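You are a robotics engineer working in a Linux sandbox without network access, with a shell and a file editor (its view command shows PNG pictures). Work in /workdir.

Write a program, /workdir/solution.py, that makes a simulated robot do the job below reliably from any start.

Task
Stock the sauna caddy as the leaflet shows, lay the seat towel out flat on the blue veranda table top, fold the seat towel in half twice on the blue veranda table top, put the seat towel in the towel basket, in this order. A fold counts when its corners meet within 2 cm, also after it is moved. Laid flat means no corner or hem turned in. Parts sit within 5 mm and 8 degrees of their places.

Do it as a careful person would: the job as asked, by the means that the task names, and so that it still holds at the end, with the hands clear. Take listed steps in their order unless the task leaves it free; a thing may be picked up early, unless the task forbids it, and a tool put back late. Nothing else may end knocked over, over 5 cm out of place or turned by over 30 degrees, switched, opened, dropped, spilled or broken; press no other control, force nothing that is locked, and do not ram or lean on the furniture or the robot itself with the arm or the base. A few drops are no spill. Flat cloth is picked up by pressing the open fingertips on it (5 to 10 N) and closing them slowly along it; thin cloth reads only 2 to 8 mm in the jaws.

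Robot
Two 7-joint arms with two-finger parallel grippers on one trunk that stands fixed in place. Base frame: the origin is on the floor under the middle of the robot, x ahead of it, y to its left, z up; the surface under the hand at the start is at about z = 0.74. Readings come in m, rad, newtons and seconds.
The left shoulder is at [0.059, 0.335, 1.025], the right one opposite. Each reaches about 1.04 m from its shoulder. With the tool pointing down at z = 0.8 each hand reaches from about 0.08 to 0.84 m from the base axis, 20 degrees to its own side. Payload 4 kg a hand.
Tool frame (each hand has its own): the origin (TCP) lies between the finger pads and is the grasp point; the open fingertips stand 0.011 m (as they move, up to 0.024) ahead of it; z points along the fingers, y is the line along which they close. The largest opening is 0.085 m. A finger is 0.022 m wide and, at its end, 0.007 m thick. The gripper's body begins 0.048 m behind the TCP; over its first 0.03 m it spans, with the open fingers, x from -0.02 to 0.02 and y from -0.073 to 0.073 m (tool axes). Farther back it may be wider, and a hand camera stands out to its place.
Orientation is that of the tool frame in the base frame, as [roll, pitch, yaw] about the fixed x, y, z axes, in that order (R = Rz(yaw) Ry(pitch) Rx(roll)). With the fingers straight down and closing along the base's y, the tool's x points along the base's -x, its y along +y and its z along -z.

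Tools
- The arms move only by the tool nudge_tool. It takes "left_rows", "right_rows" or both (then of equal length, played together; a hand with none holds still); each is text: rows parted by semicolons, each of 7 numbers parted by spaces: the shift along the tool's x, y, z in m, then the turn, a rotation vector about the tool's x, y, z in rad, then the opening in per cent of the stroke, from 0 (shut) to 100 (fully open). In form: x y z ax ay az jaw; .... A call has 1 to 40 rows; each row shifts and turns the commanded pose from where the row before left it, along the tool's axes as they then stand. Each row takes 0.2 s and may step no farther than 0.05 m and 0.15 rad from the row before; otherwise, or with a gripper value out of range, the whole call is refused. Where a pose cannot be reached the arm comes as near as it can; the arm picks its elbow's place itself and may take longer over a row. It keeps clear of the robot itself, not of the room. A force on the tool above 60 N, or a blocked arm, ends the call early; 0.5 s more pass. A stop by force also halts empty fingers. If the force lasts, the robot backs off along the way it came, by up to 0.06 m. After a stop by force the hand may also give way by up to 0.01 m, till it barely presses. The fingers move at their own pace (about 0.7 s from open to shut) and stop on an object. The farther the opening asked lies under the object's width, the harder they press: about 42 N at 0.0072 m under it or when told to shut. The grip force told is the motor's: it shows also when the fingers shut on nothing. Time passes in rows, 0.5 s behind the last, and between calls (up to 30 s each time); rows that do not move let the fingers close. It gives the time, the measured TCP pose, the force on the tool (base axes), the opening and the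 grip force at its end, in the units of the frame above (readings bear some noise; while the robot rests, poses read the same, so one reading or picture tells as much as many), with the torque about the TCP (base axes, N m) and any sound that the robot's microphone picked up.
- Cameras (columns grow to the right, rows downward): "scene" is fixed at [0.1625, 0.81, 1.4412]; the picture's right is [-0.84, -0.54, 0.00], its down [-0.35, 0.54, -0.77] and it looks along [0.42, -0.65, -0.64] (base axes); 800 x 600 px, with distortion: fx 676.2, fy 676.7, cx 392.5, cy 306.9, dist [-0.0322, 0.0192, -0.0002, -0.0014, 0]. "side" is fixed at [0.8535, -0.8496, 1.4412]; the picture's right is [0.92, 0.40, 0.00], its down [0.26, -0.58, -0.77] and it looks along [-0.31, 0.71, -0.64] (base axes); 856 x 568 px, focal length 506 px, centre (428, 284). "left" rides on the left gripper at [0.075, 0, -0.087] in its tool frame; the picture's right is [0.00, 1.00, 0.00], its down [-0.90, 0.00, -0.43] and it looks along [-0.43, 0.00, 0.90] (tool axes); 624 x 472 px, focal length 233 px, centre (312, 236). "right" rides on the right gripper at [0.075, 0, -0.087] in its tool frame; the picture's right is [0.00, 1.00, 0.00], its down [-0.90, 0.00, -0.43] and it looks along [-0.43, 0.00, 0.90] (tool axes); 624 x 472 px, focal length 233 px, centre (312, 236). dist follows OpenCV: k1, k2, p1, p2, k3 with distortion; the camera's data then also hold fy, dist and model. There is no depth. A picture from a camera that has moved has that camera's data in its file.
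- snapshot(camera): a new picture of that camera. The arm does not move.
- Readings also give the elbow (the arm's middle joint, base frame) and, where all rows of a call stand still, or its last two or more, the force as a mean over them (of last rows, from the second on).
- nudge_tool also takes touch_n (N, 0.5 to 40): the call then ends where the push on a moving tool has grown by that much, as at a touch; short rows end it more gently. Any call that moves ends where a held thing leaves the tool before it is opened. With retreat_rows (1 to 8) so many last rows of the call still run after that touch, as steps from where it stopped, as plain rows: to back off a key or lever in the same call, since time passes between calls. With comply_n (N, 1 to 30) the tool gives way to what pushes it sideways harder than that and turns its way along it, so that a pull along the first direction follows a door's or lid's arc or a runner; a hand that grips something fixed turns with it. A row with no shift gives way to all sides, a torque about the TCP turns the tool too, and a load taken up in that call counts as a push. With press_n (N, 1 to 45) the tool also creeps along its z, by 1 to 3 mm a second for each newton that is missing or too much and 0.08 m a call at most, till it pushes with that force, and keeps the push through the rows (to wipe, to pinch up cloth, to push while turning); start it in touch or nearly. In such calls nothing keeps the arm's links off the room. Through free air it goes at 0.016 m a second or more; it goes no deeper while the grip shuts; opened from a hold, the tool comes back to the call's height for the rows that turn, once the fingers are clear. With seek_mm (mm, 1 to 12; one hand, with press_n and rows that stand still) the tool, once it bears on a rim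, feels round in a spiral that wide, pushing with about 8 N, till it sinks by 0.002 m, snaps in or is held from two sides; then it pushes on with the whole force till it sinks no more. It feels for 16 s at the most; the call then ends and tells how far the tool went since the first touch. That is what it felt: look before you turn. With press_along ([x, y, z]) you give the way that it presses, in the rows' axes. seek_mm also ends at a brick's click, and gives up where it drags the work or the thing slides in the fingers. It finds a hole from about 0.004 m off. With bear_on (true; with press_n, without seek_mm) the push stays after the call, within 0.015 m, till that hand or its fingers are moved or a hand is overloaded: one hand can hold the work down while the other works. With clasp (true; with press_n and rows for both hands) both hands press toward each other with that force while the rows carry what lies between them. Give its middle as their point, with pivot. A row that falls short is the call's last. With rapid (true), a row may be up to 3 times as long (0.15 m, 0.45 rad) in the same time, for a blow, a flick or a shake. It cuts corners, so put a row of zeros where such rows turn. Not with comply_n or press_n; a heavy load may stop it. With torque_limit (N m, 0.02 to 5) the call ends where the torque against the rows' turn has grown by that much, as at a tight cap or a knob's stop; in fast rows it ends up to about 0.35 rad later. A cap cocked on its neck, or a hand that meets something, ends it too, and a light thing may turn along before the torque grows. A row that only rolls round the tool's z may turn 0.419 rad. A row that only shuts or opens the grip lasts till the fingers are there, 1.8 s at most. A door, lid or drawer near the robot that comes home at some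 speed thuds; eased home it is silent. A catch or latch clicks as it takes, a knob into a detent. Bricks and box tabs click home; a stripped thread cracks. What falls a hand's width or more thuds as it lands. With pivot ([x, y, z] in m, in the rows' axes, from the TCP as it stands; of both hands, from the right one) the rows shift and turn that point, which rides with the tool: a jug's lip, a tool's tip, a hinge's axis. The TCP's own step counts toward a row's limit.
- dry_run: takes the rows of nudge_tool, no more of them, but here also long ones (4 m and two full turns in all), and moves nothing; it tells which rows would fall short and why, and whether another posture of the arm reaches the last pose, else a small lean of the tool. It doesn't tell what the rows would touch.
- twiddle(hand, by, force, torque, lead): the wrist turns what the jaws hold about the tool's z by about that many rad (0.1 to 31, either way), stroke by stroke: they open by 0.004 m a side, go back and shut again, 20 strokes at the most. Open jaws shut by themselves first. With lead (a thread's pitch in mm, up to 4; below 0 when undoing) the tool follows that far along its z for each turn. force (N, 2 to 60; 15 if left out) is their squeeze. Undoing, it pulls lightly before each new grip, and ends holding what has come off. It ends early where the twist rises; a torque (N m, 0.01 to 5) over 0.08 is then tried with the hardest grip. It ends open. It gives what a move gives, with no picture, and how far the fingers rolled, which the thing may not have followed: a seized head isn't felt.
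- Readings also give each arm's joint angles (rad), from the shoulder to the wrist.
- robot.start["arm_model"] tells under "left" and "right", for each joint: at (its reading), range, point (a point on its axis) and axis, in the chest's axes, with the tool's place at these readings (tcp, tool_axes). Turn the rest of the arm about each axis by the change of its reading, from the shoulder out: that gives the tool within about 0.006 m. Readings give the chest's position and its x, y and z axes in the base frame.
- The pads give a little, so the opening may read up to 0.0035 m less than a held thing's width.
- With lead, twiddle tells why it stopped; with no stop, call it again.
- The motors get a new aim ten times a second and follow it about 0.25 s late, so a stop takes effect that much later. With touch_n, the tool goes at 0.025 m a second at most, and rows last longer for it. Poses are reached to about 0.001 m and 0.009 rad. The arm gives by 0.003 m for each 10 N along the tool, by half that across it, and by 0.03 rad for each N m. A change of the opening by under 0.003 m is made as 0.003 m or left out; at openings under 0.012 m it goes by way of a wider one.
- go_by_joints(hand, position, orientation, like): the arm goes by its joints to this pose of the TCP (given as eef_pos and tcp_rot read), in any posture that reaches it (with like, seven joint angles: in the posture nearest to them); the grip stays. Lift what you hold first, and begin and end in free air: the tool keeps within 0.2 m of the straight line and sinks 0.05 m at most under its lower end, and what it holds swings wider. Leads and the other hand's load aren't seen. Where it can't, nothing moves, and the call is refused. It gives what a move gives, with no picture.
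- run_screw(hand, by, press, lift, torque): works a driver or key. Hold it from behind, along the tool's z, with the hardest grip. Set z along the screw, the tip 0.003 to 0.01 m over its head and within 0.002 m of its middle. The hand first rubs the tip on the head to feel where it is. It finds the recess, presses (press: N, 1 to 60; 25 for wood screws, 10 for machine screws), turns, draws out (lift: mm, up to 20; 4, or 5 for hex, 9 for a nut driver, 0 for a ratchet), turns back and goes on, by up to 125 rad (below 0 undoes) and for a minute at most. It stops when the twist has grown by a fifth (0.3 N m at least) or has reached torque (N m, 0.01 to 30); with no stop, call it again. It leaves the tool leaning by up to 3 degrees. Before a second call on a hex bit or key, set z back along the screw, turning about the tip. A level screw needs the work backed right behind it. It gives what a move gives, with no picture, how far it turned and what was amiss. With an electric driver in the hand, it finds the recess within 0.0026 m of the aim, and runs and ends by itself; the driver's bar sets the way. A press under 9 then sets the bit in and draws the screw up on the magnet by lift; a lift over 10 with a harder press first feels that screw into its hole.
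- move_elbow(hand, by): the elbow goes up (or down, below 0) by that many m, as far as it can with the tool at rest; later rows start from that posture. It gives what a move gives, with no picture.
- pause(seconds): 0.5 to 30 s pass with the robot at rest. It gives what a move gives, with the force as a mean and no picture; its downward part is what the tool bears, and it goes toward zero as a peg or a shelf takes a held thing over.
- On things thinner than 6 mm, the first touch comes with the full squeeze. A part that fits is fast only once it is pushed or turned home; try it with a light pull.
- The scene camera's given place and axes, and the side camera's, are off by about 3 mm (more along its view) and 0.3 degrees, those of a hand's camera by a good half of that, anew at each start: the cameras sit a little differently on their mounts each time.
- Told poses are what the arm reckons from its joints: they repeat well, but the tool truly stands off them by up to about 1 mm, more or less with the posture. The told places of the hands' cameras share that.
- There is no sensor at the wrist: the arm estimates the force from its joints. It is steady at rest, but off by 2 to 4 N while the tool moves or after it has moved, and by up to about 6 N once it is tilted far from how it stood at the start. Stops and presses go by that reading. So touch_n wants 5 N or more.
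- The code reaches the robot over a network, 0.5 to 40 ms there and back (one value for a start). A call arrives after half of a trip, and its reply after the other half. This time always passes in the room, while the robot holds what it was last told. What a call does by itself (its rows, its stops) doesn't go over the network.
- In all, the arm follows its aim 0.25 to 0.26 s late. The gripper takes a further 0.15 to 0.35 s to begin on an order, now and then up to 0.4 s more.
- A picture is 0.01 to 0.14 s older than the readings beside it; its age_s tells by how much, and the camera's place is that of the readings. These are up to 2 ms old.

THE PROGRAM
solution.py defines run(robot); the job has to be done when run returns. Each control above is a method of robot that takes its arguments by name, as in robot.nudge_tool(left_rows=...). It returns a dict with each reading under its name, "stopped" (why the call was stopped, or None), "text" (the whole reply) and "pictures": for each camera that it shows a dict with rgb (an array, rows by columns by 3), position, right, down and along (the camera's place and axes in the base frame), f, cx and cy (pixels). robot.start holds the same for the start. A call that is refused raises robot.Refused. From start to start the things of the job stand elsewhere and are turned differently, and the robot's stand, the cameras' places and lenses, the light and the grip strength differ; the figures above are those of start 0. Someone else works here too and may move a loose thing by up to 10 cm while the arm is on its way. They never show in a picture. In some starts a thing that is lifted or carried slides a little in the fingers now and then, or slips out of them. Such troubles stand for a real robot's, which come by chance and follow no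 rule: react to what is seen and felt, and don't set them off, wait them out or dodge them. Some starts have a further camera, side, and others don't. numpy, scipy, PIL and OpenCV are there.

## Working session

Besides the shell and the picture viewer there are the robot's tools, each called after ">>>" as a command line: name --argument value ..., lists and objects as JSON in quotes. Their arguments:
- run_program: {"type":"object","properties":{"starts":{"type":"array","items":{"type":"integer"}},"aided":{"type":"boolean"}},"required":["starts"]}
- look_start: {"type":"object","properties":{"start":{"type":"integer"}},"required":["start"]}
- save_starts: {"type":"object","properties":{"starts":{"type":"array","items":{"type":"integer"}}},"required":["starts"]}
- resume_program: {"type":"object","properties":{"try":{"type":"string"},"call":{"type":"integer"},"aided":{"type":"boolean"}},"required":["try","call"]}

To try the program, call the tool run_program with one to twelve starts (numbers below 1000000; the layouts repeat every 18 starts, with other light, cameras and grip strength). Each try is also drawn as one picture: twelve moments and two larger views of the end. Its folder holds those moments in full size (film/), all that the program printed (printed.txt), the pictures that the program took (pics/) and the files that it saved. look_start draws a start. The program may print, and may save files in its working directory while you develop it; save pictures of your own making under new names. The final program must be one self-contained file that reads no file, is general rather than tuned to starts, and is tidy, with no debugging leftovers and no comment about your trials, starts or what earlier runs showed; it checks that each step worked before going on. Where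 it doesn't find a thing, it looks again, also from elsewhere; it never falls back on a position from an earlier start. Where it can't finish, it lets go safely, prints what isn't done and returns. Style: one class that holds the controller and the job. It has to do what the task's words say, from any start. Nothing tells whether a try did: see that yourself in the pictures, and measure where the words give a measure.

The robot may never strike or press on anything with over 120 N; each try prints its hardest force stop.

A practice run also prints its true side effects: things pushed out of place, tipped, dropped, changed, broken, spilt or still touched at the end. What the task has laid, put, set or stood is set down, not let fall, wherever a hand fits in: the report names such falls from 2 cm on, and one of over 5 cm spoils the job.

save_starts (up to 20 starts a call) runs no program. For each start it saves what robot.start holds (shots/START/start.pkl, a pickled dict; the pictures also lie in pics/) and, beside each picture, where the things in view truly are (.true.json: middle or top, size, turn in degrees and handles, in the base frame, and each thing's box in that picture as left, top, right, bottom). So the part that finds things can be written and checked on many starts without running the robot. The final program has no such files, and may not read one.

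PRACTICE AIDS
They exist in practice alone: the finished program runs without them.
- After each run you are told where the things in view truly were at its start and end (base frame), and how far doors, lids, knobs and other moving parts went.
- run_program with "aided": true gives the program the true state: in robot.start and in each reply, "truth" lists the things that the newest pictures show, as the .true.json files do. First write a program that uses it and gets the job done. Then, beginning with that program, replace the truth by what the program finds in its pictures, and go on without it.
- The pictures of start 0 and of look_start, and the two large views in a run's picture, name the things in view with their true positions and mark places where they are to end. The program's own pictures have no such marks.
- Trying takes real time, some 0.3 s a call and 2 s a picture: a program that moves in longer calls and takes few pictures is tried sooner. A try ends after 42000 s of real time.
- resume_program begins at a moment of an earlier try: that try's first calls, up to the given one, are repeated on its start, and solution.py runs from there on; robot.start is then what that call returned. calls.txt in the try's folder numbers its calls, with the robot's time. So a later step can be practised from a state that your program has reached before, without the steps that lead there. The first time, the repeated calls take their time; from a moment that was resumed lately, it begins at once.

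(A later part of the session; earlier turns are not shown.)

```bash
cd /workdir && sed -n 1330,1600p dev/core.py
```

```text
        if grip.x - grip.span / 2 * abs(np.cos(grip.angle)) > self.front + 0.012 and self.choose_twist([grip, *plan.up, *plan.down, *plan.off], gap):
            return plan
        self.note("no room", np.round(grip, 3), np.round(end, 3))
        return None

    def approach(self, hold, gap):
        """Bring both open hands over a hold. Returns whether they got there."""
        self.park(*SIDE)
        self.hold = READY
        ready = self.move({hand: [pose] for hand, pose in self.hands_at(self.hold, gap).items()})
        ready = ready and self.carry(hold._replace(lift=0.14), gap=gap)
        self.hold = hold._replace(lift=0.02)
        return ready

    def pinch_pair(self, hold, gap, most=0.009):
        """Pinch the cloth at both places of a hold, whose tilt pins it under the forward or the rear fingers.

        Returns whether both jaws have cloth."""
        poses, drift = self.hands_at(hold, gap), np.sign(hold.tilt) * forward(hold)
        ready = self.approach(hold, gap) and self.move({hand: [pose._replace(z=pose.z + 0.025)] for hand, pose in poses.items()}, rest=1)
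        self.hold = shifted(self.hold, gap / 2 * drift)
        return ready and self.pinch(poses, drift, most)

    def lay(self, plan, gap):
        """Pinch the cloth and carry out a planned lay. Returns whether both hands kept it to the end."""
        if not self.pinch_pair(plan.grip, gap):
            self.drop(*SIDE)
            return False
        held = self.carry(self.hold._replace(lift=0.05), *plan.up, rest=5) and self.grips(*SIDE)
        self.note("hung", held, [self.width(hand) for hand in SIDE])
        held = held and self.carry(plan.down[0], pace=0.02, rest=1)
        if held and self.carry(*plan.down[1:], pace=0.025) and self.grips(*SIDE):
            self.release(*plan.off)
            return True
        self.abandon()
        return False

    def release(self, hold, *sweep):
        """Open the fingers on the way to a hold, sweep on through more holds, and leave."""
        self.carry(hold, gap=0.03, rest=3)
        if sweep:
            self.carry(*sweep, gap=0.03, pace=0.012)
        self.carry(self.hold._replace(lift=0.15, tilt=0.0), gap=0.03)
        self.park(*SIDE)

    def abandon(self):
        """Set down in the clear whatever the hands still hold."""
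        holding = [hand for hand in SIDE if self.grips(hand)]
        if holding and all(self.goal[hand].gap == 0 for hand in SIDE):
            self.measure_hold()
            aside = sum(SIDE[hand] for hand in holding) * self.hold.span / 2
            self.carry(self.hold._replace(lift=max(self.hold.lift, 0.25)),
                       Hold(self.site[0], self.site[1] - aside / 2, 0.4, np.pi / 2, self.hold.span))
        if len(holding) == 2:
            self.carry(Hold(self.site[0] + 0.08, self.site[1], 0.02, np.pi / 2, min(self.hold.span, 0.3)))
        elif holding:
            hand = holding[0]
            self.park(OTHER[hand])
            self.go(hand, *(self.leaning(hand, self.site + (ahead, SIDE[hand] * aside), lift, 0.0, 0.0)
                            for ahead, aside, lift in ((0.0, -0.05, 0.4), (0.05, 0.12, 0.02))))
        self.drop(*SIDE)

    def draw_out(self, hand):
        """Hang the towel from one hand, draw it along the table, and pinch its tail with the other hand."""
        way = np.array([0.0, SIDE[hand]])
        here, line = np.array(self.goal[hand][:2]), self.site + (0.02, 0.0)
        self.go(OTHER[hand], self.park_pose(OTHER[hand])._replace(y=line[1] - 0.45 * SIDE[hand], yaw=-0.6 * SIDE[hand]))
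        self.go(hand, self.leaning(hand, (2 * here + line) / 3, 0.2, self.goal[hand].yaw, 0.0),
                self.leaning(hand, line - 0.18 * way, 0.55, 0.0, 0.0), rest=4)
        if not self.grips(hand):
            return False
        self.go(hand, *(self.leaning(hand, line + along * way, lift, 0.0, 0.0) for along, lift in ((0.0, 0.4), (0.19, 0.19), (0.23, 0.16))),
                pace=0.035)
        cloth = self.map_towel(self.look_down(OTHER[hand], line - 0.16 * way + (0.03, 0.0), 1.02)) if self.grips(hand) else None
        self.tell("kite")
        if cloth is None:
            return False
        tail = find_tip(cloth, -way)
        corners = [corner for corner in find_corners(cloth) if (corner[0] - tail[0]) @ way < 0.05]
        self.note("corners", np.round(corners, 3).tolist())
        return self.pinch_tip(OTHER[hand], *min(corners or [tail], key=lambda corner: corner[0] @ way))

    def stretch(self):
        """Lift the towel by both hands and part them until it is taut. Returns whether both still have it."""
        self.measure_hold()
        self.twist = {hand: np.pi * np.round(self.goal[hand].yaw / np.pi) - np.pi / 2 for hand in SIDE}
        place = np.array(self.goal["left"][:2]), np.array(self.goal["right"][:2])
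        self.move({hand: [self.leaning(hand, at, 0.17, self.twist[hand] + self.hold.angle, 0.0)] for hand, at in zip(SIDE, place)})
        self.hold = self.hold._replace(lift=0.17)
        if self.grips(*SIDE) and self.carry(Hold(*self.site, 0.3, np.pi / 2, min(self.hold.span, 0.3))):
            self.carry(self.hold._replace(span=0.51), touch_n=5)
            self.measure_hold()
            self.note("span", self.hold.span)
            self.carry(self.hold._replace(span=self.hold.span - 0.012))
        return self.grips(*SIDE)

    def open_heap(self, cloth, turn):
        """Take the towel by a tip and by the corner that then hangs lowest, and lay it down stretched between them."""
        middle = cloth.outline.mean(0)
        tips = sorted((find_tip(cloth, heading(angle)) for angle in np.arange(0, 2 * np.pi, np.pi / 8)),
                      key=lambda found: -np.linalg.norm(found[0] - middle))
        tips = [(tip, inward) for tip, inward in tips[2 * (turn % 4):]
                if np.all(self.room(tip + 0.02 * inward) > (0.02, 0.06, 0.07, 0.05))]
        tip, inward = tips[0] if tips else (middle, unit(self.site - middle))
        hand = "left" if tip[1] > middle[1] else "right"
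        self.park(*SIDE)
        if not self.pinch_tip(hand, tip, inward):
            return self.park(hand)
        for passes in range(3):
            if not (self.draw_out(hand) and self.stretch()):
                return self.abandon()
            if self.hold.span > 0.36 or passes == 2:
                break
            self.carry(self.hold._replace(lift=0.06, span=min(self.hold.span, 0.28)))
            self.drop(hand)
            hand = OTHER[hand]
        line = self.site + (0.11, 0.0) + np.arange(-0.3, 0.3, 0.005)[:, None] * (0, 1)
        free = line[np.all(self.room(line) > (0.0, 0.075, 0.085, 0.045), axis=1) | (np.abs(line - self.site)[:, 1] < 0.15)]
        end = Hold(*free.mean(0), 0.008, np.pi / 2, min(self.hold.span, np.ptp(free[:, 1])))
        if not self.carry(shifted(end, (-0.3, 0.0), 0.31)._replace(span=self.hold.span), shifted(end, (-0.12, 0.0), 0.12), end, pace=0.03):
            return self.abandon()
        self.release(end)

    def lay_by_hem(self, cloth, hem, kind):
        """Take a hem with both hands and lay the towel out behind it. Returns whether there was room to try.

        The hands keep away from the corners, which would stay creased, except from sharp ones, where the layers meet."""
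        line, depth, gap = hem.line, 0.046, 0.058
        inward = leftward(line[-1] - line[0])
        for margin, short in product((0.065, 0.035), depth + np.array([0.0, 0.02, 0.04])):
            ends = [spaced(way, 0.016 if unit(leg(cloth, way[0], 0.07)) @ unit(leg(cloth, way[0], -0.07)) > 0.35 else margin)[1]
                    for way in (line, line[::-1])]
            right, left = sorted(ends, key=lambda end: end[1] + 0.4 * end[0] * (line[0, 1] + line[-1, 1]) / 2)
            edge = hold_between(*raised([left, right], 0.0))
            facing = np.sign(inward @ forward(edge))
            grip = shifted(edge, (depth - gap / 2) * facing * forward(edge))._replace(tilt=0.05 * facing)
            angle = np.pi / 2 if kind != "side" else 0.0 if left[0] > right[0] else np.pi
            way = heading(angle + np.pi / 2 if kind == "side" else np.pi * (kind == "near"))
            ahead = np.sign(way @ heading(angle - np.pi / 2))
            end = Hold(*(self.site + (hem.drop / 2 - short) * way), 0.01, angle, grip.span, LEAN * ahead)
            plan = self.plan_lay(grip, gap, end, way, hem.drop - depth + 0.015, ((0.004, 0.01), (0.05, 0.008)))
            if plan is not None:
                self.note("LAY", kind, "flip" if ahead * facing > 0 else "keep", way.round(), hem.drop, round(grip.span, 3))
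                self.last_lay = kind
                self.balked = [] if self.lay(plan, gap) else self.balked + [kind]
                return True
        return False

    def stroke(self, hand, tip, way, floor):
        """The poses of a pinned stroke toward a tip, by opening, push and slope; None where the hand has no room."""
        for swerve, turn in product((0.0, 0.35, -0.35, 0.7, -0.7), (0.0, np.pi)):
            along = way @ spin(swerve)
            yaw, slack = self.wrist_yaw(hand, tip, self.nearest_yaw(hand, tip, along) + turn)

            def pose(gap, lift, rise):
                return self.leaning(hand, tip + (gap / 2 - PIN) * along, floor + lift + min(rise, 0.0), yaw, gap,
                                    rise / np.hypot(gap + 0.007, rise) * along)

            if slack > 0.08 and (floor or all(self.fits(hand, pose(gap, 0.0, 0.004)) for gap in (0.014, STROKE))):
                return pose
        return None

    def iron(self, tips, floor=0.0):
        """Flatten tips of the cloth: one finger pins it, and as the jaws open the other one skims outward over the tip.

        `tips` has, for each hand, the point where a tip belongs, the way outward, and how deep it is turned in.
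        The outer finger rises as it meets a turned-in tip, to turn it like a page, and ends by laying it down."""
        strokes = {hand: self.stroke(hand, tip, way, floor) for hand, (tip, way, _) in tips.items()}
        strokes = {hand: pose for hand, pose in strokes.items() if pose}
        self.note("iron", list(strokes), [round(1000 * tips[hand][2]) for hand in strokes])
        gaps = np.arange(0.012, PIN - 0.004, 0.004)
        if not strokes or not self.move({hand: [pose(gaps[0], lift, SKIM) for lift in (0.1, 0.03)]
                                         for hand, pose in strokes.items()}, rest=1):
            return
        paths = {}
        for hand, pose in strokes.items():
            self.go(hand, pose(gaps[0], -0.004, SKIM), touch_n=6)
            level = self.tool(hand)[0][2] - pose(gaps[0], 0.0, SKIM).z - 0.002
            self.note("level", hand, round(level + 0.002, 4))
            cut = tips[hand][2]
            rises = np.interp(gaps + 0.007 - PIN + 2 * cut, (0.003, 0.012), (0.0015, 0.011)) if cut else np.full(len(gaps), SKIM)
            steps = list(zip(gaps, rises)) + [(gaps[-1], rise) for rise in (rises[-1], SKIM, 0.001, 0.001, SKIM)]
            paths[hand] = [pose(gap, level, rise)._replace(gap=next_gap) for (gap, rise), (next_gap, _) in zip(steps[:1] + steps, steps)]
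        self.move(paths, rest=2, stroking=True)
        self.peek(*strokes)
        for lift in (0.03, 0.1):
            self.move({hand: [pose(steps[-1][0], lift, SKIM)] for hand, pose in strokes.items()})

    def smooth(self, cloth, corners, least):
        """Iron those corners of the flat towel that lack some least length, two at a time."""
        self.park(*SIDE)
        for edge in edges(corners, heading(0.0)):
            cuts = cdist(edge, cloth.outline).min(1)
            self.iron({hand: (tip, unit(np.sign(within(np.r_[corners.mean(0), bearing(edge[1] - edge[0])], tip)) @ spin(-bearing(edge[1] - edge[0]))),
                              max(cut, 0.014) * (cut > 0.007))
                       for hand, tip, cut in zip(("right", "left"), edge, cuts) if cut >= least})
            self.peek(*SIDE)
        self.park(*SIDE)

    def lies_as(self, cloth, size, stray, misfit):
        """The corners, long side first, if the cloth lies as a rectangle of a size within some limits; otherwise None."""
        if cloth is None or cloth.cut:
            return None
        corners, strayed = fit_sheet(cloth)
        sides = np.linalg.norm(np.roll(corners, -1, 0) - corners, axis=1)
        first = int(sides[0] + sides[2] < sides[1] + sides[3])
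        errors = np.roll(sides, -first) - np.tile(size, 2)
        self.note("sheet", np.round(errors * 1000), "stray", round(strayed * 1000, 1), "area", round(cloth.area / np.prod(size), 3))
        return np.roll(corners, -first, 0) if strayed < stray and np.abs(errors).max() < misfit else None

    def choose_lay(self, cloth, corners):
        """The kind of lay that best mends a towel which lies nearly flat.

        A lay opens what is turned up at the trailing hem; what is tucked under has to pass over the table's edge."""
        near, far = (cdist(edge, cloth.outline).min(1).max() > FLAT for edge in edges(corners, heading(0.0)))
        length, width = (np.linalg.norm(np.diff(edges(corners, heading(angle)), axis=1), axis=-1).min() for angle in (0.0, np.pi / 2))
        if self.last_lay == "flip" and (far or width < TOWEL[1] - 0.01):
            return "near"
        if length < TOWEL[0] - 0.012:
            return "flip" if self.last_lay == "side" and width > TOWEL[1] - 0.01 and not near else "far" if self.last_lay == "side" else "side"
        if self.last_lay != "far" and (near or not far and self.last_lay != "near"):
            return "far"
        return "near" if self.last_lay == "far" and width < TOWEL[1] - 0.01 else "flip"

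    def spread(self, cloth, turn, wish):
        """Open the towel further: by a hem where one shows, if possible with the kind of lay wished for, otherwise by its tips."""
        options = []
        for hem in find_hems(cloth) if self.stalled < 3 else []:
            far = leftward(hem.line[-1] - hem.line[0])[0] < 0
            for kind in ["side"] if hem.drop == TOWEL[0] else ["far"] if far else ["near", "flip"]:
                liking = (kind == wish) + 0.15 * (kind == "far") - 0.1 * (kind == "flip") - 0.2 * (kind == self.last_lay)
                options.append((hem.merit + liking - 0.6 * self.balked.count(kind), hem, kind))
        options.sort(key=lambda option: -option[0])
        self.note("hems", wish, [(np.round(hem.line[[0, -1]], 3).tolist(), round(float(merit), 2), kind) for merit, hem, kind in options[:3]])
        if any(self.lay_by_hem(cloth, hem, kind) for _, hem, kind in options[:10]):
            self.stalled = self.stalled + 1 if cloth.area < 0.75 * np.prod(TOWEL) else 0
        else:
            self.stalled, self.last_lay = 0, None
            self.open_heap(cloth, turn)

    def lay_flat(self):
        """Open the towel out until it lies flat. Returns its corners, or None."""
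        smoothed, unseen = False, 0
        for turn in range(30):
            self.park(*SIDE)
            cloth = self.see_towel(self.site)
            unseen += cloth is None
            if unseen > 2 or self.state["t"] > PATIENCE:
                break
            corners = self.lies_as(cloth, TOWEL, 0.07, 0.05)
            lack = 1.0 if corners is None else cdist(corners, cloth.outline).min(1).max()
            if not smoothed and 0.006 < lack < 0.045 and self.lies_as(cloth, TOWEL, 0.045, 0.014) is not None:
                self.note("STEP smooth", lack)
                self.smooth(cloth, corners, 0.006)
                smoothed = True
            elif lack < FLAT and self.lies_as(cloth, TOWEL, FLAT + 0.001, 0.012) is not None:
                self.inspect("flat")
                return corners
            elif cloth is not None:
                self.spread(cloth, turn, None if corners is None else self.choose_lay(cloth, corners))
                smoothed = False
        return None

    # ---- folding and stowing ----

    def slide(self, steps):
        """Rest the fingertips on the towel and slide it along through the hands' poses in some steps. Returns whether they arrived."""
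        if not self.move({hand: [pose._replace(z=pose.z + 0.02)] for hand, pose in steps[0].items()}, rest=1):
            return False
        paths = {}
        for hand, pose in steps[0].items():
```

```bash
cd /workdir && sed -n 1600,1817p dev/core.py; cat dev/whole.py; cat dev/build.py; cat dev/edl.py; cat dev/j2.py
```

```text
        for hand, pose in steps[0].items():
            self.go(hand, pose._replace(z=pose.z - 0.01), touch_n=5)
            level = self.tool(hand)[0][2] - pose.z - 0.002
            self.note("level", hand, round(level + 0.002, 4))
            paths[hand] = [step[hand]._replace(z=step[hand].z + level) for step in steps]
        return self.move(paths, pace=0.025, rest=1, stroking=True)

    def scoop(self, corners, layers):
        """Pull the towel's near edge out over the table's, lift it from below and take all its layers by their faces.

        Returns where the corners lay once they had been pulled along, or None if a hand has not got every layer."""
        self.note("seen", np.round(1000 * corners).tolist())
        near, margin = edges(corners, heading(0.0))[0], 0.03 if layers == 1 else 0.021
        start = hold_between(*raised([inset(near, -margin), inset(near, margin)], 0.0))
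        play = 0.06 + max(0.0, 0.5 * (self.front - NEAREST))
        slant = np.clip(0.32 + 3 * (self.front - NEAREST), 0.32, 0.5)
        slant = getattr(self, "SLANT", slant)  # TEST
        corners = within(np.r_[start[:2], start.angle], corners)

        def hands(edge, inside, lift, gap, share):
            tilt = share * slant
            lift, upright = max(lift, layers * LAYER - max(tilt, 0.0) * gap), np.sqrt(1 - tilt ** 2)
            hold = shifted(edge, (inside - min(lift, 0.0) * tilt / upright + gap / 2 * upright) * forward(edge))
            return self.hands_at(hold._replace(lift=lift, tilt=tilt), gap)

        self.twist = {"left": 0.0, "right": -np.pi} if layers == 1 else {"left": np.pi, "right": -2 * np.pi}
        if not self.approach(shifted(start, (0.02, 0.0)), 0.06):
            return self.park(*SIDE)
        for spare in STAGGER * (layers + np.array([-1, 1, 3])):
            brink = start._replace(x=self.front - OVERHANG - spare, y=np.clip(start.y, -play, play), angle=np.pi / 2)
            if not self.slide([hands(Hold(*step), -0.012, 0.0, 0.06, -0.04 / slant) for step in np.linspace(start, brink, 6)]):
                break
            self.true_corners("pulled")
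            self.peek(*SIDE)
            steps = [hands(brink, inside + spare * (inside > -0.01), lift * (1 + spare / 0.04) if lift < 0 else lift, *rest)
                     for inside, lift, *rest in SCOOP]
            self.move({hand: [late[hand]._replace(gap=step[hand].gap) for late, step in zip(steps, steps[1:])] for hand in SIDE},
                      rest=2, stroking=True)
            self.note("scooped", [self.width(hand) for hand in SIDE], self.state["stopped"])
            self.true_corners("scooped")
            self.peek(*SIDE)
            if self.grips(*SIDE) and min(map(self.width, SIDE)) > SQUEEZED[layers]:
                self.hold = shifted(brink, (SCOOP[-1, 0] + spare, 0.0), SCOOP[-1, 1])._replace(tilt=slant)
                self.lip = LIP + spare
                return placed(np.r_[brink[:2], brink.angle], corners)
            self.move({hand: [hands(brink, inside + spare * (inside > 0.01), *rest)[hand] for inside, *rest in UNSCOOP] for hand in SIDE},
                      rest=1, stroking=True)
            start = brink
        return self.park(*SIDE)

    def let_down(self, way, *hands):
        """Let a scooped edge go, hand after hand, and tip it over along a way. The corners keep their place if theirs is the last."""
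        holds = [shifted(self.hold, ahead * way, rise) for ahead, rise in LEAVE]
        for hand in hands:
            poses = [self.hands_at(hold, 0.022)[hand] for hold in holds]
            self.go(hand, poses[0], rest=3)
            self.go(hand, *poses[1:], pace=0.012)
            self.true_corners("let " + hand)
        self.hold = holds[-1]
        self.carry(self.hold._replace(lift=0.15, tilt=0.0), gap=0.022)
        self.peek(*SIDE)
        self.park(*SIDE)

    def swung(self, flap, past, high):
        """The hold of a flap whose edge is some share of its free length past the crease and over the table."""
        tips = (flap.near + flap.far) / 2 + past * flap.free[:, None] * unit(flap.far - flap.near)
        hold = hold_between(*raised(tips, 0.009 + flap.layers * LAYER + high * flap.free.mean()))
        return hold._replace(span=flap.span, splay=0.3, cant=high * (flap.free[0] - flap.free[1]))

    def swing_over(self, flap):
        """Swing a flap over till its crease forms; if that is not in the middle, swing back and try with another length.

        Returns the flap as it was last seen, or None if the hands were stopped."""
        steps, z = UPSWING, TABLE + flap.layers * LAYER
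        for tries_left in (2, 1, 0):
            if not self.carry(*(self.swung(flap, *step) for step in steps), pace=0.03, rest=2):
                return None
            far, creases = [], []
            for hand, corner, middle in zip(SIDE, flap.far, (flap.near + flap.far) / 2):
                view, aside = self.look(hand), np.array([0.0, SIDE[hand]])
                far.append(sight_corner(view, corner, aside, z))
                creases.append(sight_edge(view, middle, heading(np.pi), aside, z + 0.0016 * flap.layers))
            slip = far - flap.far
            slip[:, 1] = (slip[:, 1].mean() if flap.layers == 1 else slip[0, 1]) - 0.002  # a folded side stands too high to be sighted
            spare = (np.subtract(far, creases) - (flap.far - flap.near) / 2)[:, 0] - BULGE[flap.layers]
            self.true_corners("over")
            self.note("slip", np.round(1000 * slip).tolist(), "spare", np.round(1000 * spare, 1), "free", np.round(1000 * flap.free))
            flap = flap._replace(near=flap.near + slip * (1, 0), far=flap.far + slip)
            if not tries_left or abs(spare.mean()) + np.ptp(spare) / 4 < 0.007:
                return flap
            flap, steps = flap._replace(free=flap.free + np.clip(spare + 0.4 * spare.mean(), -0.03, 0.02)), UPSWING[5:2:-1] + UPSWING[2:]

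    def fold(self, corners, layers, size):
        """Bring the near edge, drawn taut, over onto the far one. Returns the corners of the folded towel, or None."""
        self.note("STEP fold", layers)
        corners = self.scoop(corners, layers)
        if corners is None:
            return None
        near, far = edges(corners, heading(0.0))[:, ::-1]
        free = np.linalg.norm(far - near, axis=1) / 2 - self.lip - 3 * STAGGER * (layers - 1)
        self.note("aim", np.round(1000 * corners).tolist(), np.round(self.hold, 4))
        flap = self.swing_over(Flap(near, far, free, 1.05 * self.hold.span, layers))
        if flap is None:
            return self.abandon()
        for lean in (1.0, 0.75, 0.5, 0.25, 0.0):
            end = self.swung(flap, DOWNSWING[-1][0], 0.0)._replace(tilt=-0.55 * lean, splay=0.15 + 0.15 * lean)
            if all(self.fits(hand, pose) for hand, pose in self.hands_at(shifted(end, (LEAVE[2][0], 0.0), LEAVE[2][1]), 0.022).items()):
                break
        holds = [self.swung(flap, past, high)._replace(tilt=(0.9 - 2 * high) * end.tilt, splay=end.splay) for past, high in DOWNSWING]
        if not self.carry(*holds, end, pace=0.02, rest=1):
            return self.abandon()
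        held = self.grips(*SIDE)
        self.note("lean", lean, [self.width(hand) for hand in SIDE], np.round(self.hold, 4))
        self.true_corners("down")
        self.peek(*SIDE)
        self.let_down(forward(end), "right", "left")
        cloth = self.see_towel((near + 3 * far).mean(0) / 4, 1.05)
        self.inspect("half" if layers == 1 else "quarter")
        return self.lies_as(cloth, size, 0.02, 0.024) if held else None

    def fold_once(self, corners):
        return self.fold(corners, 1, HALF)

    def fold_again(self, corners):
        """Turn the halved towel so that an end faces the robot, and fold that end over."""
        middle = edges(corners, heading(0.0)).mean(0)
        start = hold_between(*raised([inset(middle, -0.07), inset(middle, 0.07)], LAYER))
        play = 0.035 + 0.6 * (self.front - NEAREST)
        spots = np.array([(self.front + HALF[0] / 2 + 0.01, share * play) for share in (0, -0.5, 0.5, -1, 1)])
        spare = self.room(spots[:, None] + spaced(SQUARE * HALF, 0.005))[..., 1:] - (0.07, 0.15, 0.04)
        spot = spots[np.minimum(spare.min((1, 2)), 0).argmax()]
        holds = [shifted(start, (spot - start[:2]) * (share, share ** 2))._replace(angle=start.angle + share * (np.pi - start.angle))
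                 for share in np.linspace(0, 1, 12)]
        self.note("STEP turn", holds[-1].y)
        if self.approach(start, STROKE) and self.slide([self.hands_at(hold, STROKE) for hold in holds]):
            self.hold = holds[-1]
            self.carry(self.hold._replace(lift=0.1), READY, gap=STROKE)
        self.park(*SIDE)
        corners = self.lies_as(self.see_towel(spot - (0.04, 0.0)), HALF, 0.035, 0.035)
        self.inspect("half")
        return None if corners is None else self.fold(squared(corners, 1, HALF), 2, QUARTER)

    def spin_to(self, start, end, turn):
        """Slide the twice folded towel by its middle to a place, turning it on the way. Returns its corners, or None."""
        path = [self.leaning("right", start + share * (end - start), 2 * LAYER, share ** 2 * turn - max(turn, 0) - 0.3, STROKE)
                for share in np.linspace(0, 1, 8)]
        if self.go("right", path[0]._replace(z=path[0].z + 0.1)):
            self.slide([{"right": pose} for pose in path])
        self.rise("right", 0.88)
        cloth = self.see_towel(end, 1.0, "right")
        self.inspect("moved")
        return self.lies_as(cloth, QUARTER, 0.022, 0.028)

    def stow(self, corners):
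        """Take the folded towel by the end where its corners meet and lay it in the basket. Returns whether it lies there."""
        self.note("STEP stow")
        self.park(*SIDE)
        self.follow_basket()
        near, far = edges(corners, heading(0.0))[:, 1]
        corners = self.spin_to(corners.mean(0), np.array([self.front + 0.15, 0.0]), -np.pi - bearing(far - near))
        if corners is None or self.scoop(squared(corners, 0, QUARTER), 4) is None:
            return False
        length, grip = QUARTER[0] - self.lip - 0.008, self.hold
        rises = [shifted(grip, (ahead * length, 0.0), high * length) for ahead, high in ((0.05, 0.15), (0.25, 0.5), (0.6, 0.9), (0.8, 1.3))]
        holds = [Hold(*placed(self.basket, (QUARTER[0] / 2 + 0.008 - gone * length, 0.0)), 0.018 + high * length,
                      self.basket[2] + np.pi / 2, grip.span, tilt) for gone, high, tilt in DESCENT]
        if not (self.carry(*rises, holds[0], pace=0.025, rest=3) and self.grips(*SIDE)):
            return self.abandon()
        self.true_corners("hung")
        self.peek(*SIDE)
        if not self.carry(*holds[1:], pace=0.02, rest=1):
            return self.abandon()
        self.true_corners("down")
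        self.peek(*SIDE)
        self.let_down(-0.55 * forward(self.hold), "left", "right")
        cloth = self.see_towel(self.basket[:2], 1.0, "right")
        self.inspect("stowed")
        folded = self.lies_as(cloth, QUARTER, 0.03, 0.04) is not None
        self.note("inside", cloth and np.round(1000 * np.percentile(within(self.basket, cloth.outline), (0, 100), axis=0)).tolist())
        return folded and bool(np.all(np.abs(within(self.basket, cloth.outline)) < np.add(BASKET[:2], 0.02) / 2))

    # ---- the whole job ----

    def tend_towel(self):
        """Lay the towel flat, fold it twice and stow it; after a step that went wrong, begin again by laying it flat."""
        for _ in range(6):
            self.done = 1
            corners = self.lay_flat()
            if corners is None:
                return
            for fold in (self.fold_once, self.fold_again):
                if corners is not None:
                    self.done += 1
                    corners = fold(corners)
            if corners is not None:
                self.done += 1
                if self.stow(corners):
                    self.done += 1
                    return

    def work(self):
        """Do the job, leave the hands clear, and say what is not done."""
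        try:
            self.home("right")
            self.done = int(self.stock_caddy())
            self.note("STOCKED", self.done)
            self.park("left")
            if self.done and self.find_site():
                self.tend_towel()
            self.park(*SIDE)
        except self.robot.Refused as refusal:
            print("The robot refused a move:", refusal)
        if self.done < len(STEPS):
            print("Not done:", "; ".join(STEPS[self.done:]))


def run(robot):
    SaunaJob(robot).work()
"""whole job with logs"""
from ex import *
import os
class W(R):
    LIMIT = 4200; INS = 0.03; PIN0 = 0.05; SPLAY = 0.3; LOW = 0.009
    STOPS = ()
    def stepwise(s, paths, **k):
        cuts = [0, *s.STOPS, 99]
        for a, b in zip(cuts, cuts[1:]):
            s.move({h: p[a:b] for h, p in paths.items()}, **k)
            if b < 99: s.true_corners('step %d' % b); s.note([(s.width(h), s.state[h + '_ft_force']) for h in paths]); s.peek(*paths)
    def inspect(s, tag):
        c = s.true_corners(tag)
        if tag != 'flat':
            d = cdist(c, c) + np.eye(4)
            s.note('==', tag, spread(c) if tag != 'half' else np.sort(np.round(1000 * d.min(1)))[::2])
        s.note('AT', tag, s.robot.n)
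def main(j):
    j.work(); j.note('DONE', j.done)
run = guard(main, W)
import re,sys,ast
s=open('/workdir/dev/core.py').read()
out=[l for l in s.split('\n') if not re.match(r'\s*self\.(note|tell|peek|true_corners|inspect)\(',l)]
t='\n'.join(out)
tree=ast.parse(t)
names=[n.name for n in ast.walk(tree) if isinstance(n,ast.FunctionDef)]+[x.id for n in tree.body if isinstance(n,ast.Assign) for x in n.targets if isinstance(x,ast.Name)]
print('unused:',[n for n in names if len(re.findall(r'\b'+n+r'\b',t))<2 and n not in('run','__init__')])
print(len(out),'lines; longest',max(map(len,out)))
open(sys.argv[1] if len(sys.argv)>1 else '/workdir/solution.py','w').write(t)
s=open('/workdir/dev/core.py').read()
def rep(a,b,n=1):
    global s
    assert s.count(a)>=1,a
    assert n is None or s.count(a)==n,(a,s.count(a))
    s=s.replace(a,b)
def cut(a,b,new):
    global s
    i=s.index(a); j=s.index(b,i); s=s[:i]+new+s[j:]
def save():
    compile(s,'core','exec'); open('/workdir/dev/core.py','w').write(s)
"""steps from a resumed state"""
from whole import *
def main(j):
    k = counter(); v = VARIANTS[k % len(VARIANTS)]
    j.restore(v['FROM']); j.__dict__.update(v); j.note('VAR', v); corners = None
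    for step in v['DO'].split():
        if corners is None and step != 'flat':
            j.park(*SIDE); cloth = j.see_towel(j.site)
            corners = j.lies_as(cloth, dict(again=HALF, stow=QUARTER).get(step, TOWEL), 0.06, 0.06)
        if step in ('flip', 'far', 'near', 'side'): j.spread(cloth, 0, step); corners = None
        if step == 'smooth': j.smooth(cloth, corners, 0.0); corners = None
        if step == 'look': corners = None
        if step in ('flat', 'once', 'again'):
            corners = j.lay_flat() if step == 'flat' else getattr(j, 'fold_' + step)(corners)
            if corners is None: return
        if step == 'stow': j.note('STOWED', j.stow(corners))
VARIANTS = eval(open('/workdir/dev/variants.txt').read())
run = guard(main, W)
```

```bash
cd /workdir && cat dev/ex.py; cat dev/sq.py; cat dev/sv.py; cat dev/devjob.py | head -120
```

```text
from res import *
def counter():
    import fcntl
    with open('/workdir/dev/count.txt', 'r+') as f:
        fcntl.flock(f, fcntl.LOCK_EX); k = int(f.read()); f.seek(0); f.truncate(); f.write(str(k + 1)); f.flush()
    return k
def squeeze(j, poses, final, depth=0.0035, drift=(0.0, 0.0), touch=True):
    """press and close to a final gap"""
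    closing = {}
    for hand, pose in poses.items():
        if touch: j.go(hand, pose._replace(z=pose.z - 0.008), touch_n=6)
        level = j.tool(hand)[0][2] - depth if touch else pose.z
        gaps = np.linspace(pose.gap, final, 2 + int((pose.gap - final) / 0.0055))
        sag = np.array([tip_reach(g) for g in gaps]); levels = level + 0.85 * np.r_[0, sag[:-1] - sag[0]]
        shut = np.r_[0, pose.gap - gaps[:-1]]
        closing[hand] = [pose._replace(x=pose.x + 0.001 * (k % 2) + drift[0] * d, y=pose.y + drift[1] * d, z=z, gap=gap) for k, (z, gap, d) in enumerate(zip(levels, gaps, shut))]
    j.move(closing, rest=3)
    j.note('squeeze', round(final, 3), [(j.width(h), j.state[h + '_ft_force'][2]) for h in poses])
    return {h: p[-1] for h, p in closing.items()}
def ease(j, last, top=0.02):
    j.move({h: [p._replace(z=p.z + rise) for rise in np.geomspace(0.0015, top, 9)] for h, p in last.items()}, rest=1)
    j.note('eased', [j.width(h) for h in last])
def pressed(j, poses, final, force=7, drift=0.0):
    """touch, then close under a steady push"""
    for hand, pose in poses.items(): j.go(hand, pose._replace(z=pose.z - 0.008), touch_n=6)
    gap = next(iter(poses.values())).gap
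    gaps = np.r_[np.linspace(gap, final, 2 + int((gap - final) / 0.007)), final, final]
    j.state = j.robot.nudge_tool(**{h + '_rows': '; '.join(f'{0.001 * (-1) ** k} 0 0 0 0 0 {100 * g / STROKE:.1f}' for k, g in enumerate(gaps)) for h in poses}, press_n=force)
    j.note('pressed', final, [(j.width(h), j.state[h + '_ft_force'][2]) for h in poses])
    for h in poses: j.resync(h); j.goal[h] = j.goal[h]._replace(gap=final)
    return {h: j.goal[h] for h in poses}
def leaned(j, hold, gap, lean):
    """hands at a hold, leaning toward -y about the fingertips"""
    out = {}
    for h, p in j.hands_at(hold, gap).items():
        q = p._replace(roll=lean * np.sign(np.cos(p.yaw))); shift = tip_reach(gap) * (tool_axes(p)[:, 2] - tool_axes(q)[:, 2])
        out[h] = Pose(*(q[:3] + shift + (gap / 2 + 0.007) * abs(np.sin(lean)) * UP), *q[3:])
    return out
def along(j, steps, **k):
    P = [leaned(j, *s) for s in steps]; j.hold = steps[-1][0]
    return j.move({h: [p[h] for p in P] for h in SIDE}, **k)
def tilted_at(j, hold, gap, tilt):
    """hands at a hold with the fingers pointing a little along the horizontal vector tilt (its length is the angle)"""
    out = {}
    for h, p in j.hands_at(hold, gap).items():
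        a = np.linalg.norm(tilt); axes = Rotation.from_rotvec(np.cross(-UP, raised(tilt, 0.0))).as_matrix() @ tool_axes(p)
        yaw, pitch, roll = Rotation.from_matrix(axes * [-1, 1, -1]).as_euler('ZYX')
        low = lambda A: np.abs(A[2, :2]) @ (0.011, gap / 2 + 0.007)
        shift = tip_reach(gap) * (tool_axes(p)[:, 2] - axes[:, 2]) + (low(axes) - low(tool_axes(p))) * UP
        out[h] = Pose(*(p[:3] + shift), p.yaw + wrap(yaw - p.yaw), -pitch, roll, gap)
    return out
def path(j, steps, **k):
    P = [tilted_at(j, *s) for s in steps]; j.hold = steps[-1][0]
    return j.move({h: [p[h] for p in P] for h in SIDE}, **k)
def spread(c):
    return int(1000 * cdist(c, c).max())
def quarter(j, tag):
    corners = j.lies_as(j.see_towel(j.site, 1.0), np.array(TOWEL) / 2, 0.06, 0.07); j.note('==', tag, spread(j.true_corners(tag))); return corners
def edge_pinch(j, a, b, inward, d, tilt, inset=0.014, beyond=0.012, depth=0.0035):
    """a: right end, b: left end"""
    way = unit(b - a); gap = d + beyond; mid = (d - beyond) / 2 * inward
    grip = hold_between(*raised([b - inset * way + mid, a + inset * way + mid], 0.0))
    j.note('twist', j.choose_twist([grip], gap), j.twist)
    def pinch(poses, press=True):
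        tilted = tilted_at(j, grip, gap, tilt * inward)
        j.move({h: [p._replace(z=p.z + 0.02)] for h, p in tilted.items()}); j.peek('right')
        last = squeeze(j, tilted, d / 2, depth, drift=inward / 2); j.peek('right')
        last = squeeze(j, last, 0.0, drift=inward / 2, touch=False); j.true_corners('p2')
        ease(j, last); j.peek(*SIDE)
        return True
    j.pinch = pinch
    j.pinch_pair(grip, gap)
    j.hold = shifted(j.hold, gap / 2 * inward)
def tip_pose(j, hand, place, lift, yaw, gap, tilt):
    """fingertips' middle over place, lowest point at lift, fingers pointing along the horizontal vector tilt"""
    up = tool_axes(Pose(0, 0, 0, yaw)); axes = Rotation.from_rotvec(np.cross(-UP, raised(np.array(tilt, float), 0.0))).as_matrix() @ up
    y, pitch, roll = Rotation.from_matrix(axes * [-1, 1, -1]).as_euler('ZYX')
    tips = raised(place, TABLE + lift + np.abs(axes[2, :2]) @ (0.011, gap / 2 + 0.007))
    return Pose(*(tips - tip_reach(gap) * axes[:, 2]), yaw + wrap(y - yaw), -pitch, roll, gap)
def sides(j):
    c = j.lies_as(j.see_towel(j.site, 1.05), (TOWEL[1], TOWEL[0] / 2), 0.03, 0.04); j.true_corners('half')
    return [sorted(side, key=lambda p: p[0]) for side in np.split(c[np.argsort(c[:, 1])], 2)]
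def line(ends, depth, lift, inset=0.016):
    way = unit(ends[1] - ends[0]); off = depth * leftward(way)
    return hold_between(*raised([ends[0] + inset * way + off, ends[1] - inset * way + off], lift))
"""scoop scan from a turned half"""
from whole import *
def main(j):
    v = VARIANTS[counter() % len(VARIANTS)]
    j.restore('113_start58'); j.__dict__.update(v); j.note('VAR', v)
    corners = j.lies_as(j.map_towel(j.look('left')), HALF, 0.035, 0.035)
    j.peek = lambda *a: 0
    j.scoop(squared(corners, 1, HALF) + (v['BIAS'], 0), 2)
    j.look('left'); j.look('right')
    if max(map(j.width, SIDE)) > 0.006:
        for k in range(2):
            h = j.hold
            j.carry(shifted(h, (-0.008, 0), 0.0), gap=0.024, rest=2); j.carry(shifted(h, (0.0, 0), -0.004), gap=0.0, rest=4); j.carry(h)
            j.note('chewed', [j.width(h) for h in SIDE]); j.true_corners('chewed')
        j.look('left'); j.look('right')
VARIANTS = eval(open('/workdir/dev/variants.txt').read())
run = guard(main, W)
"""fold 2 from a turned half"""
from whole import *
def main(j):
    j.restore('113_start58')
    corners = j.lies_as(j.map_towel(j.look('left')), HALF, 0.035, 0.035)
    j.fold(squared(corners, 1, HALF), 2, QUARTER)
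run = guard(main, W)
import sys, pickle, time, json, traceback
sys.path.insert(0, '/workdir/dev')
from core import *
import core
np.set_printoptions(suppress=True, linewidth=200, precision=4)
NAMES = {'first can': 'berry cordial can', 'second can': 'berry cordial can', 'green bottle': 'green scent bottle', 'brown bottle': 'brown scent bottle',
         'grey bottle': 'grey scent bottle', 'balm pot': 'foot balm pot', 'soap': 'round yellow soap', 'brush': 'round bath brush'}

def watchdog(limit):
    """Ends a practice try that takes too long."""
    import threading, os, signal, faulthandler
    def late(*a): raise TimeoutError('watchdog')
    try:
        signal.signal(signal.SIGALRM, late); signal.alarm(int(limit))
    except ValueError:
        pass
    t = threading.Timer(limit + 120, lambda: os._exit(3)); t.daemon = True; t.start()

class Spy:
    """Logs every call of the robot."""
    def __init__(s, robot):
        s._r = robot; s.start = robot.start; s.Refused = robot.Refused; s.n = 0; s.truth = robot.start.get('truth'); s.t = robot.start.get('t', 0)
        s.f = open('log.txt', 'w', buffering=1); s.t0 = time.time()
    def __getattr__(s, name):
        fn = getattr(s._r, name)
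        def call(**kw):
            r = fn(**kw); s.n += 1
            if r.get('truth') and (name == 'snapshot' or not s.truth): s.truth = r['truth']
            s.t = r.get('t', s.t)
            if r.get('stopped') and 'as much as was asked' not in r['stopped']: print(f'  [{s.n}] STOP', r['stopped'][:200], file=s.f)
            for l in r['text'].split('\n'):
                if name != 'dry_run' and any(k in l for k in ('out of reach', 'sound', 'heard', 'thud', 'click')): print(f'  [{s.n}] !!', l[:200], file=s.f)
            return r
        return call

class Dev(SaunaJob):
    LIMIT = 3300
    def __init__(s, robot):
        s.views = []; watchdog(s.LIMIT)
        super().__init__(Spy(robot))
    def note(s, *a):
        print(f'[{s.robot.n} v{len(s.views) - 1} t{s.robot.t:.0f} r{time.time() - s.robot.t0:.0f}]', *a, file=s.robot.f)
    def look(s, hand):
        v = super().look(hand)
        s.views.append(dict(hand=hand, tool=v['tool'], gap=s.width(hand), truth=s.robot.truth, mount=s.mount[hand].copy(), n=s.robot.n, goal=dict(s.goal),
                            tools={h: s.tool(h) for h in SIDE}, by=sys._getframe(1).f_code.co_name))
        v['index'] = len(s.views) - 1; s.save()
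        return v
    def save(s):
        pickle.dump(s.views, open('views.pkl', 'wb'))
    def things(s, name):
        return [t for t in s.robot.truth if t['name'] == name] if s.robot.truth else []
```

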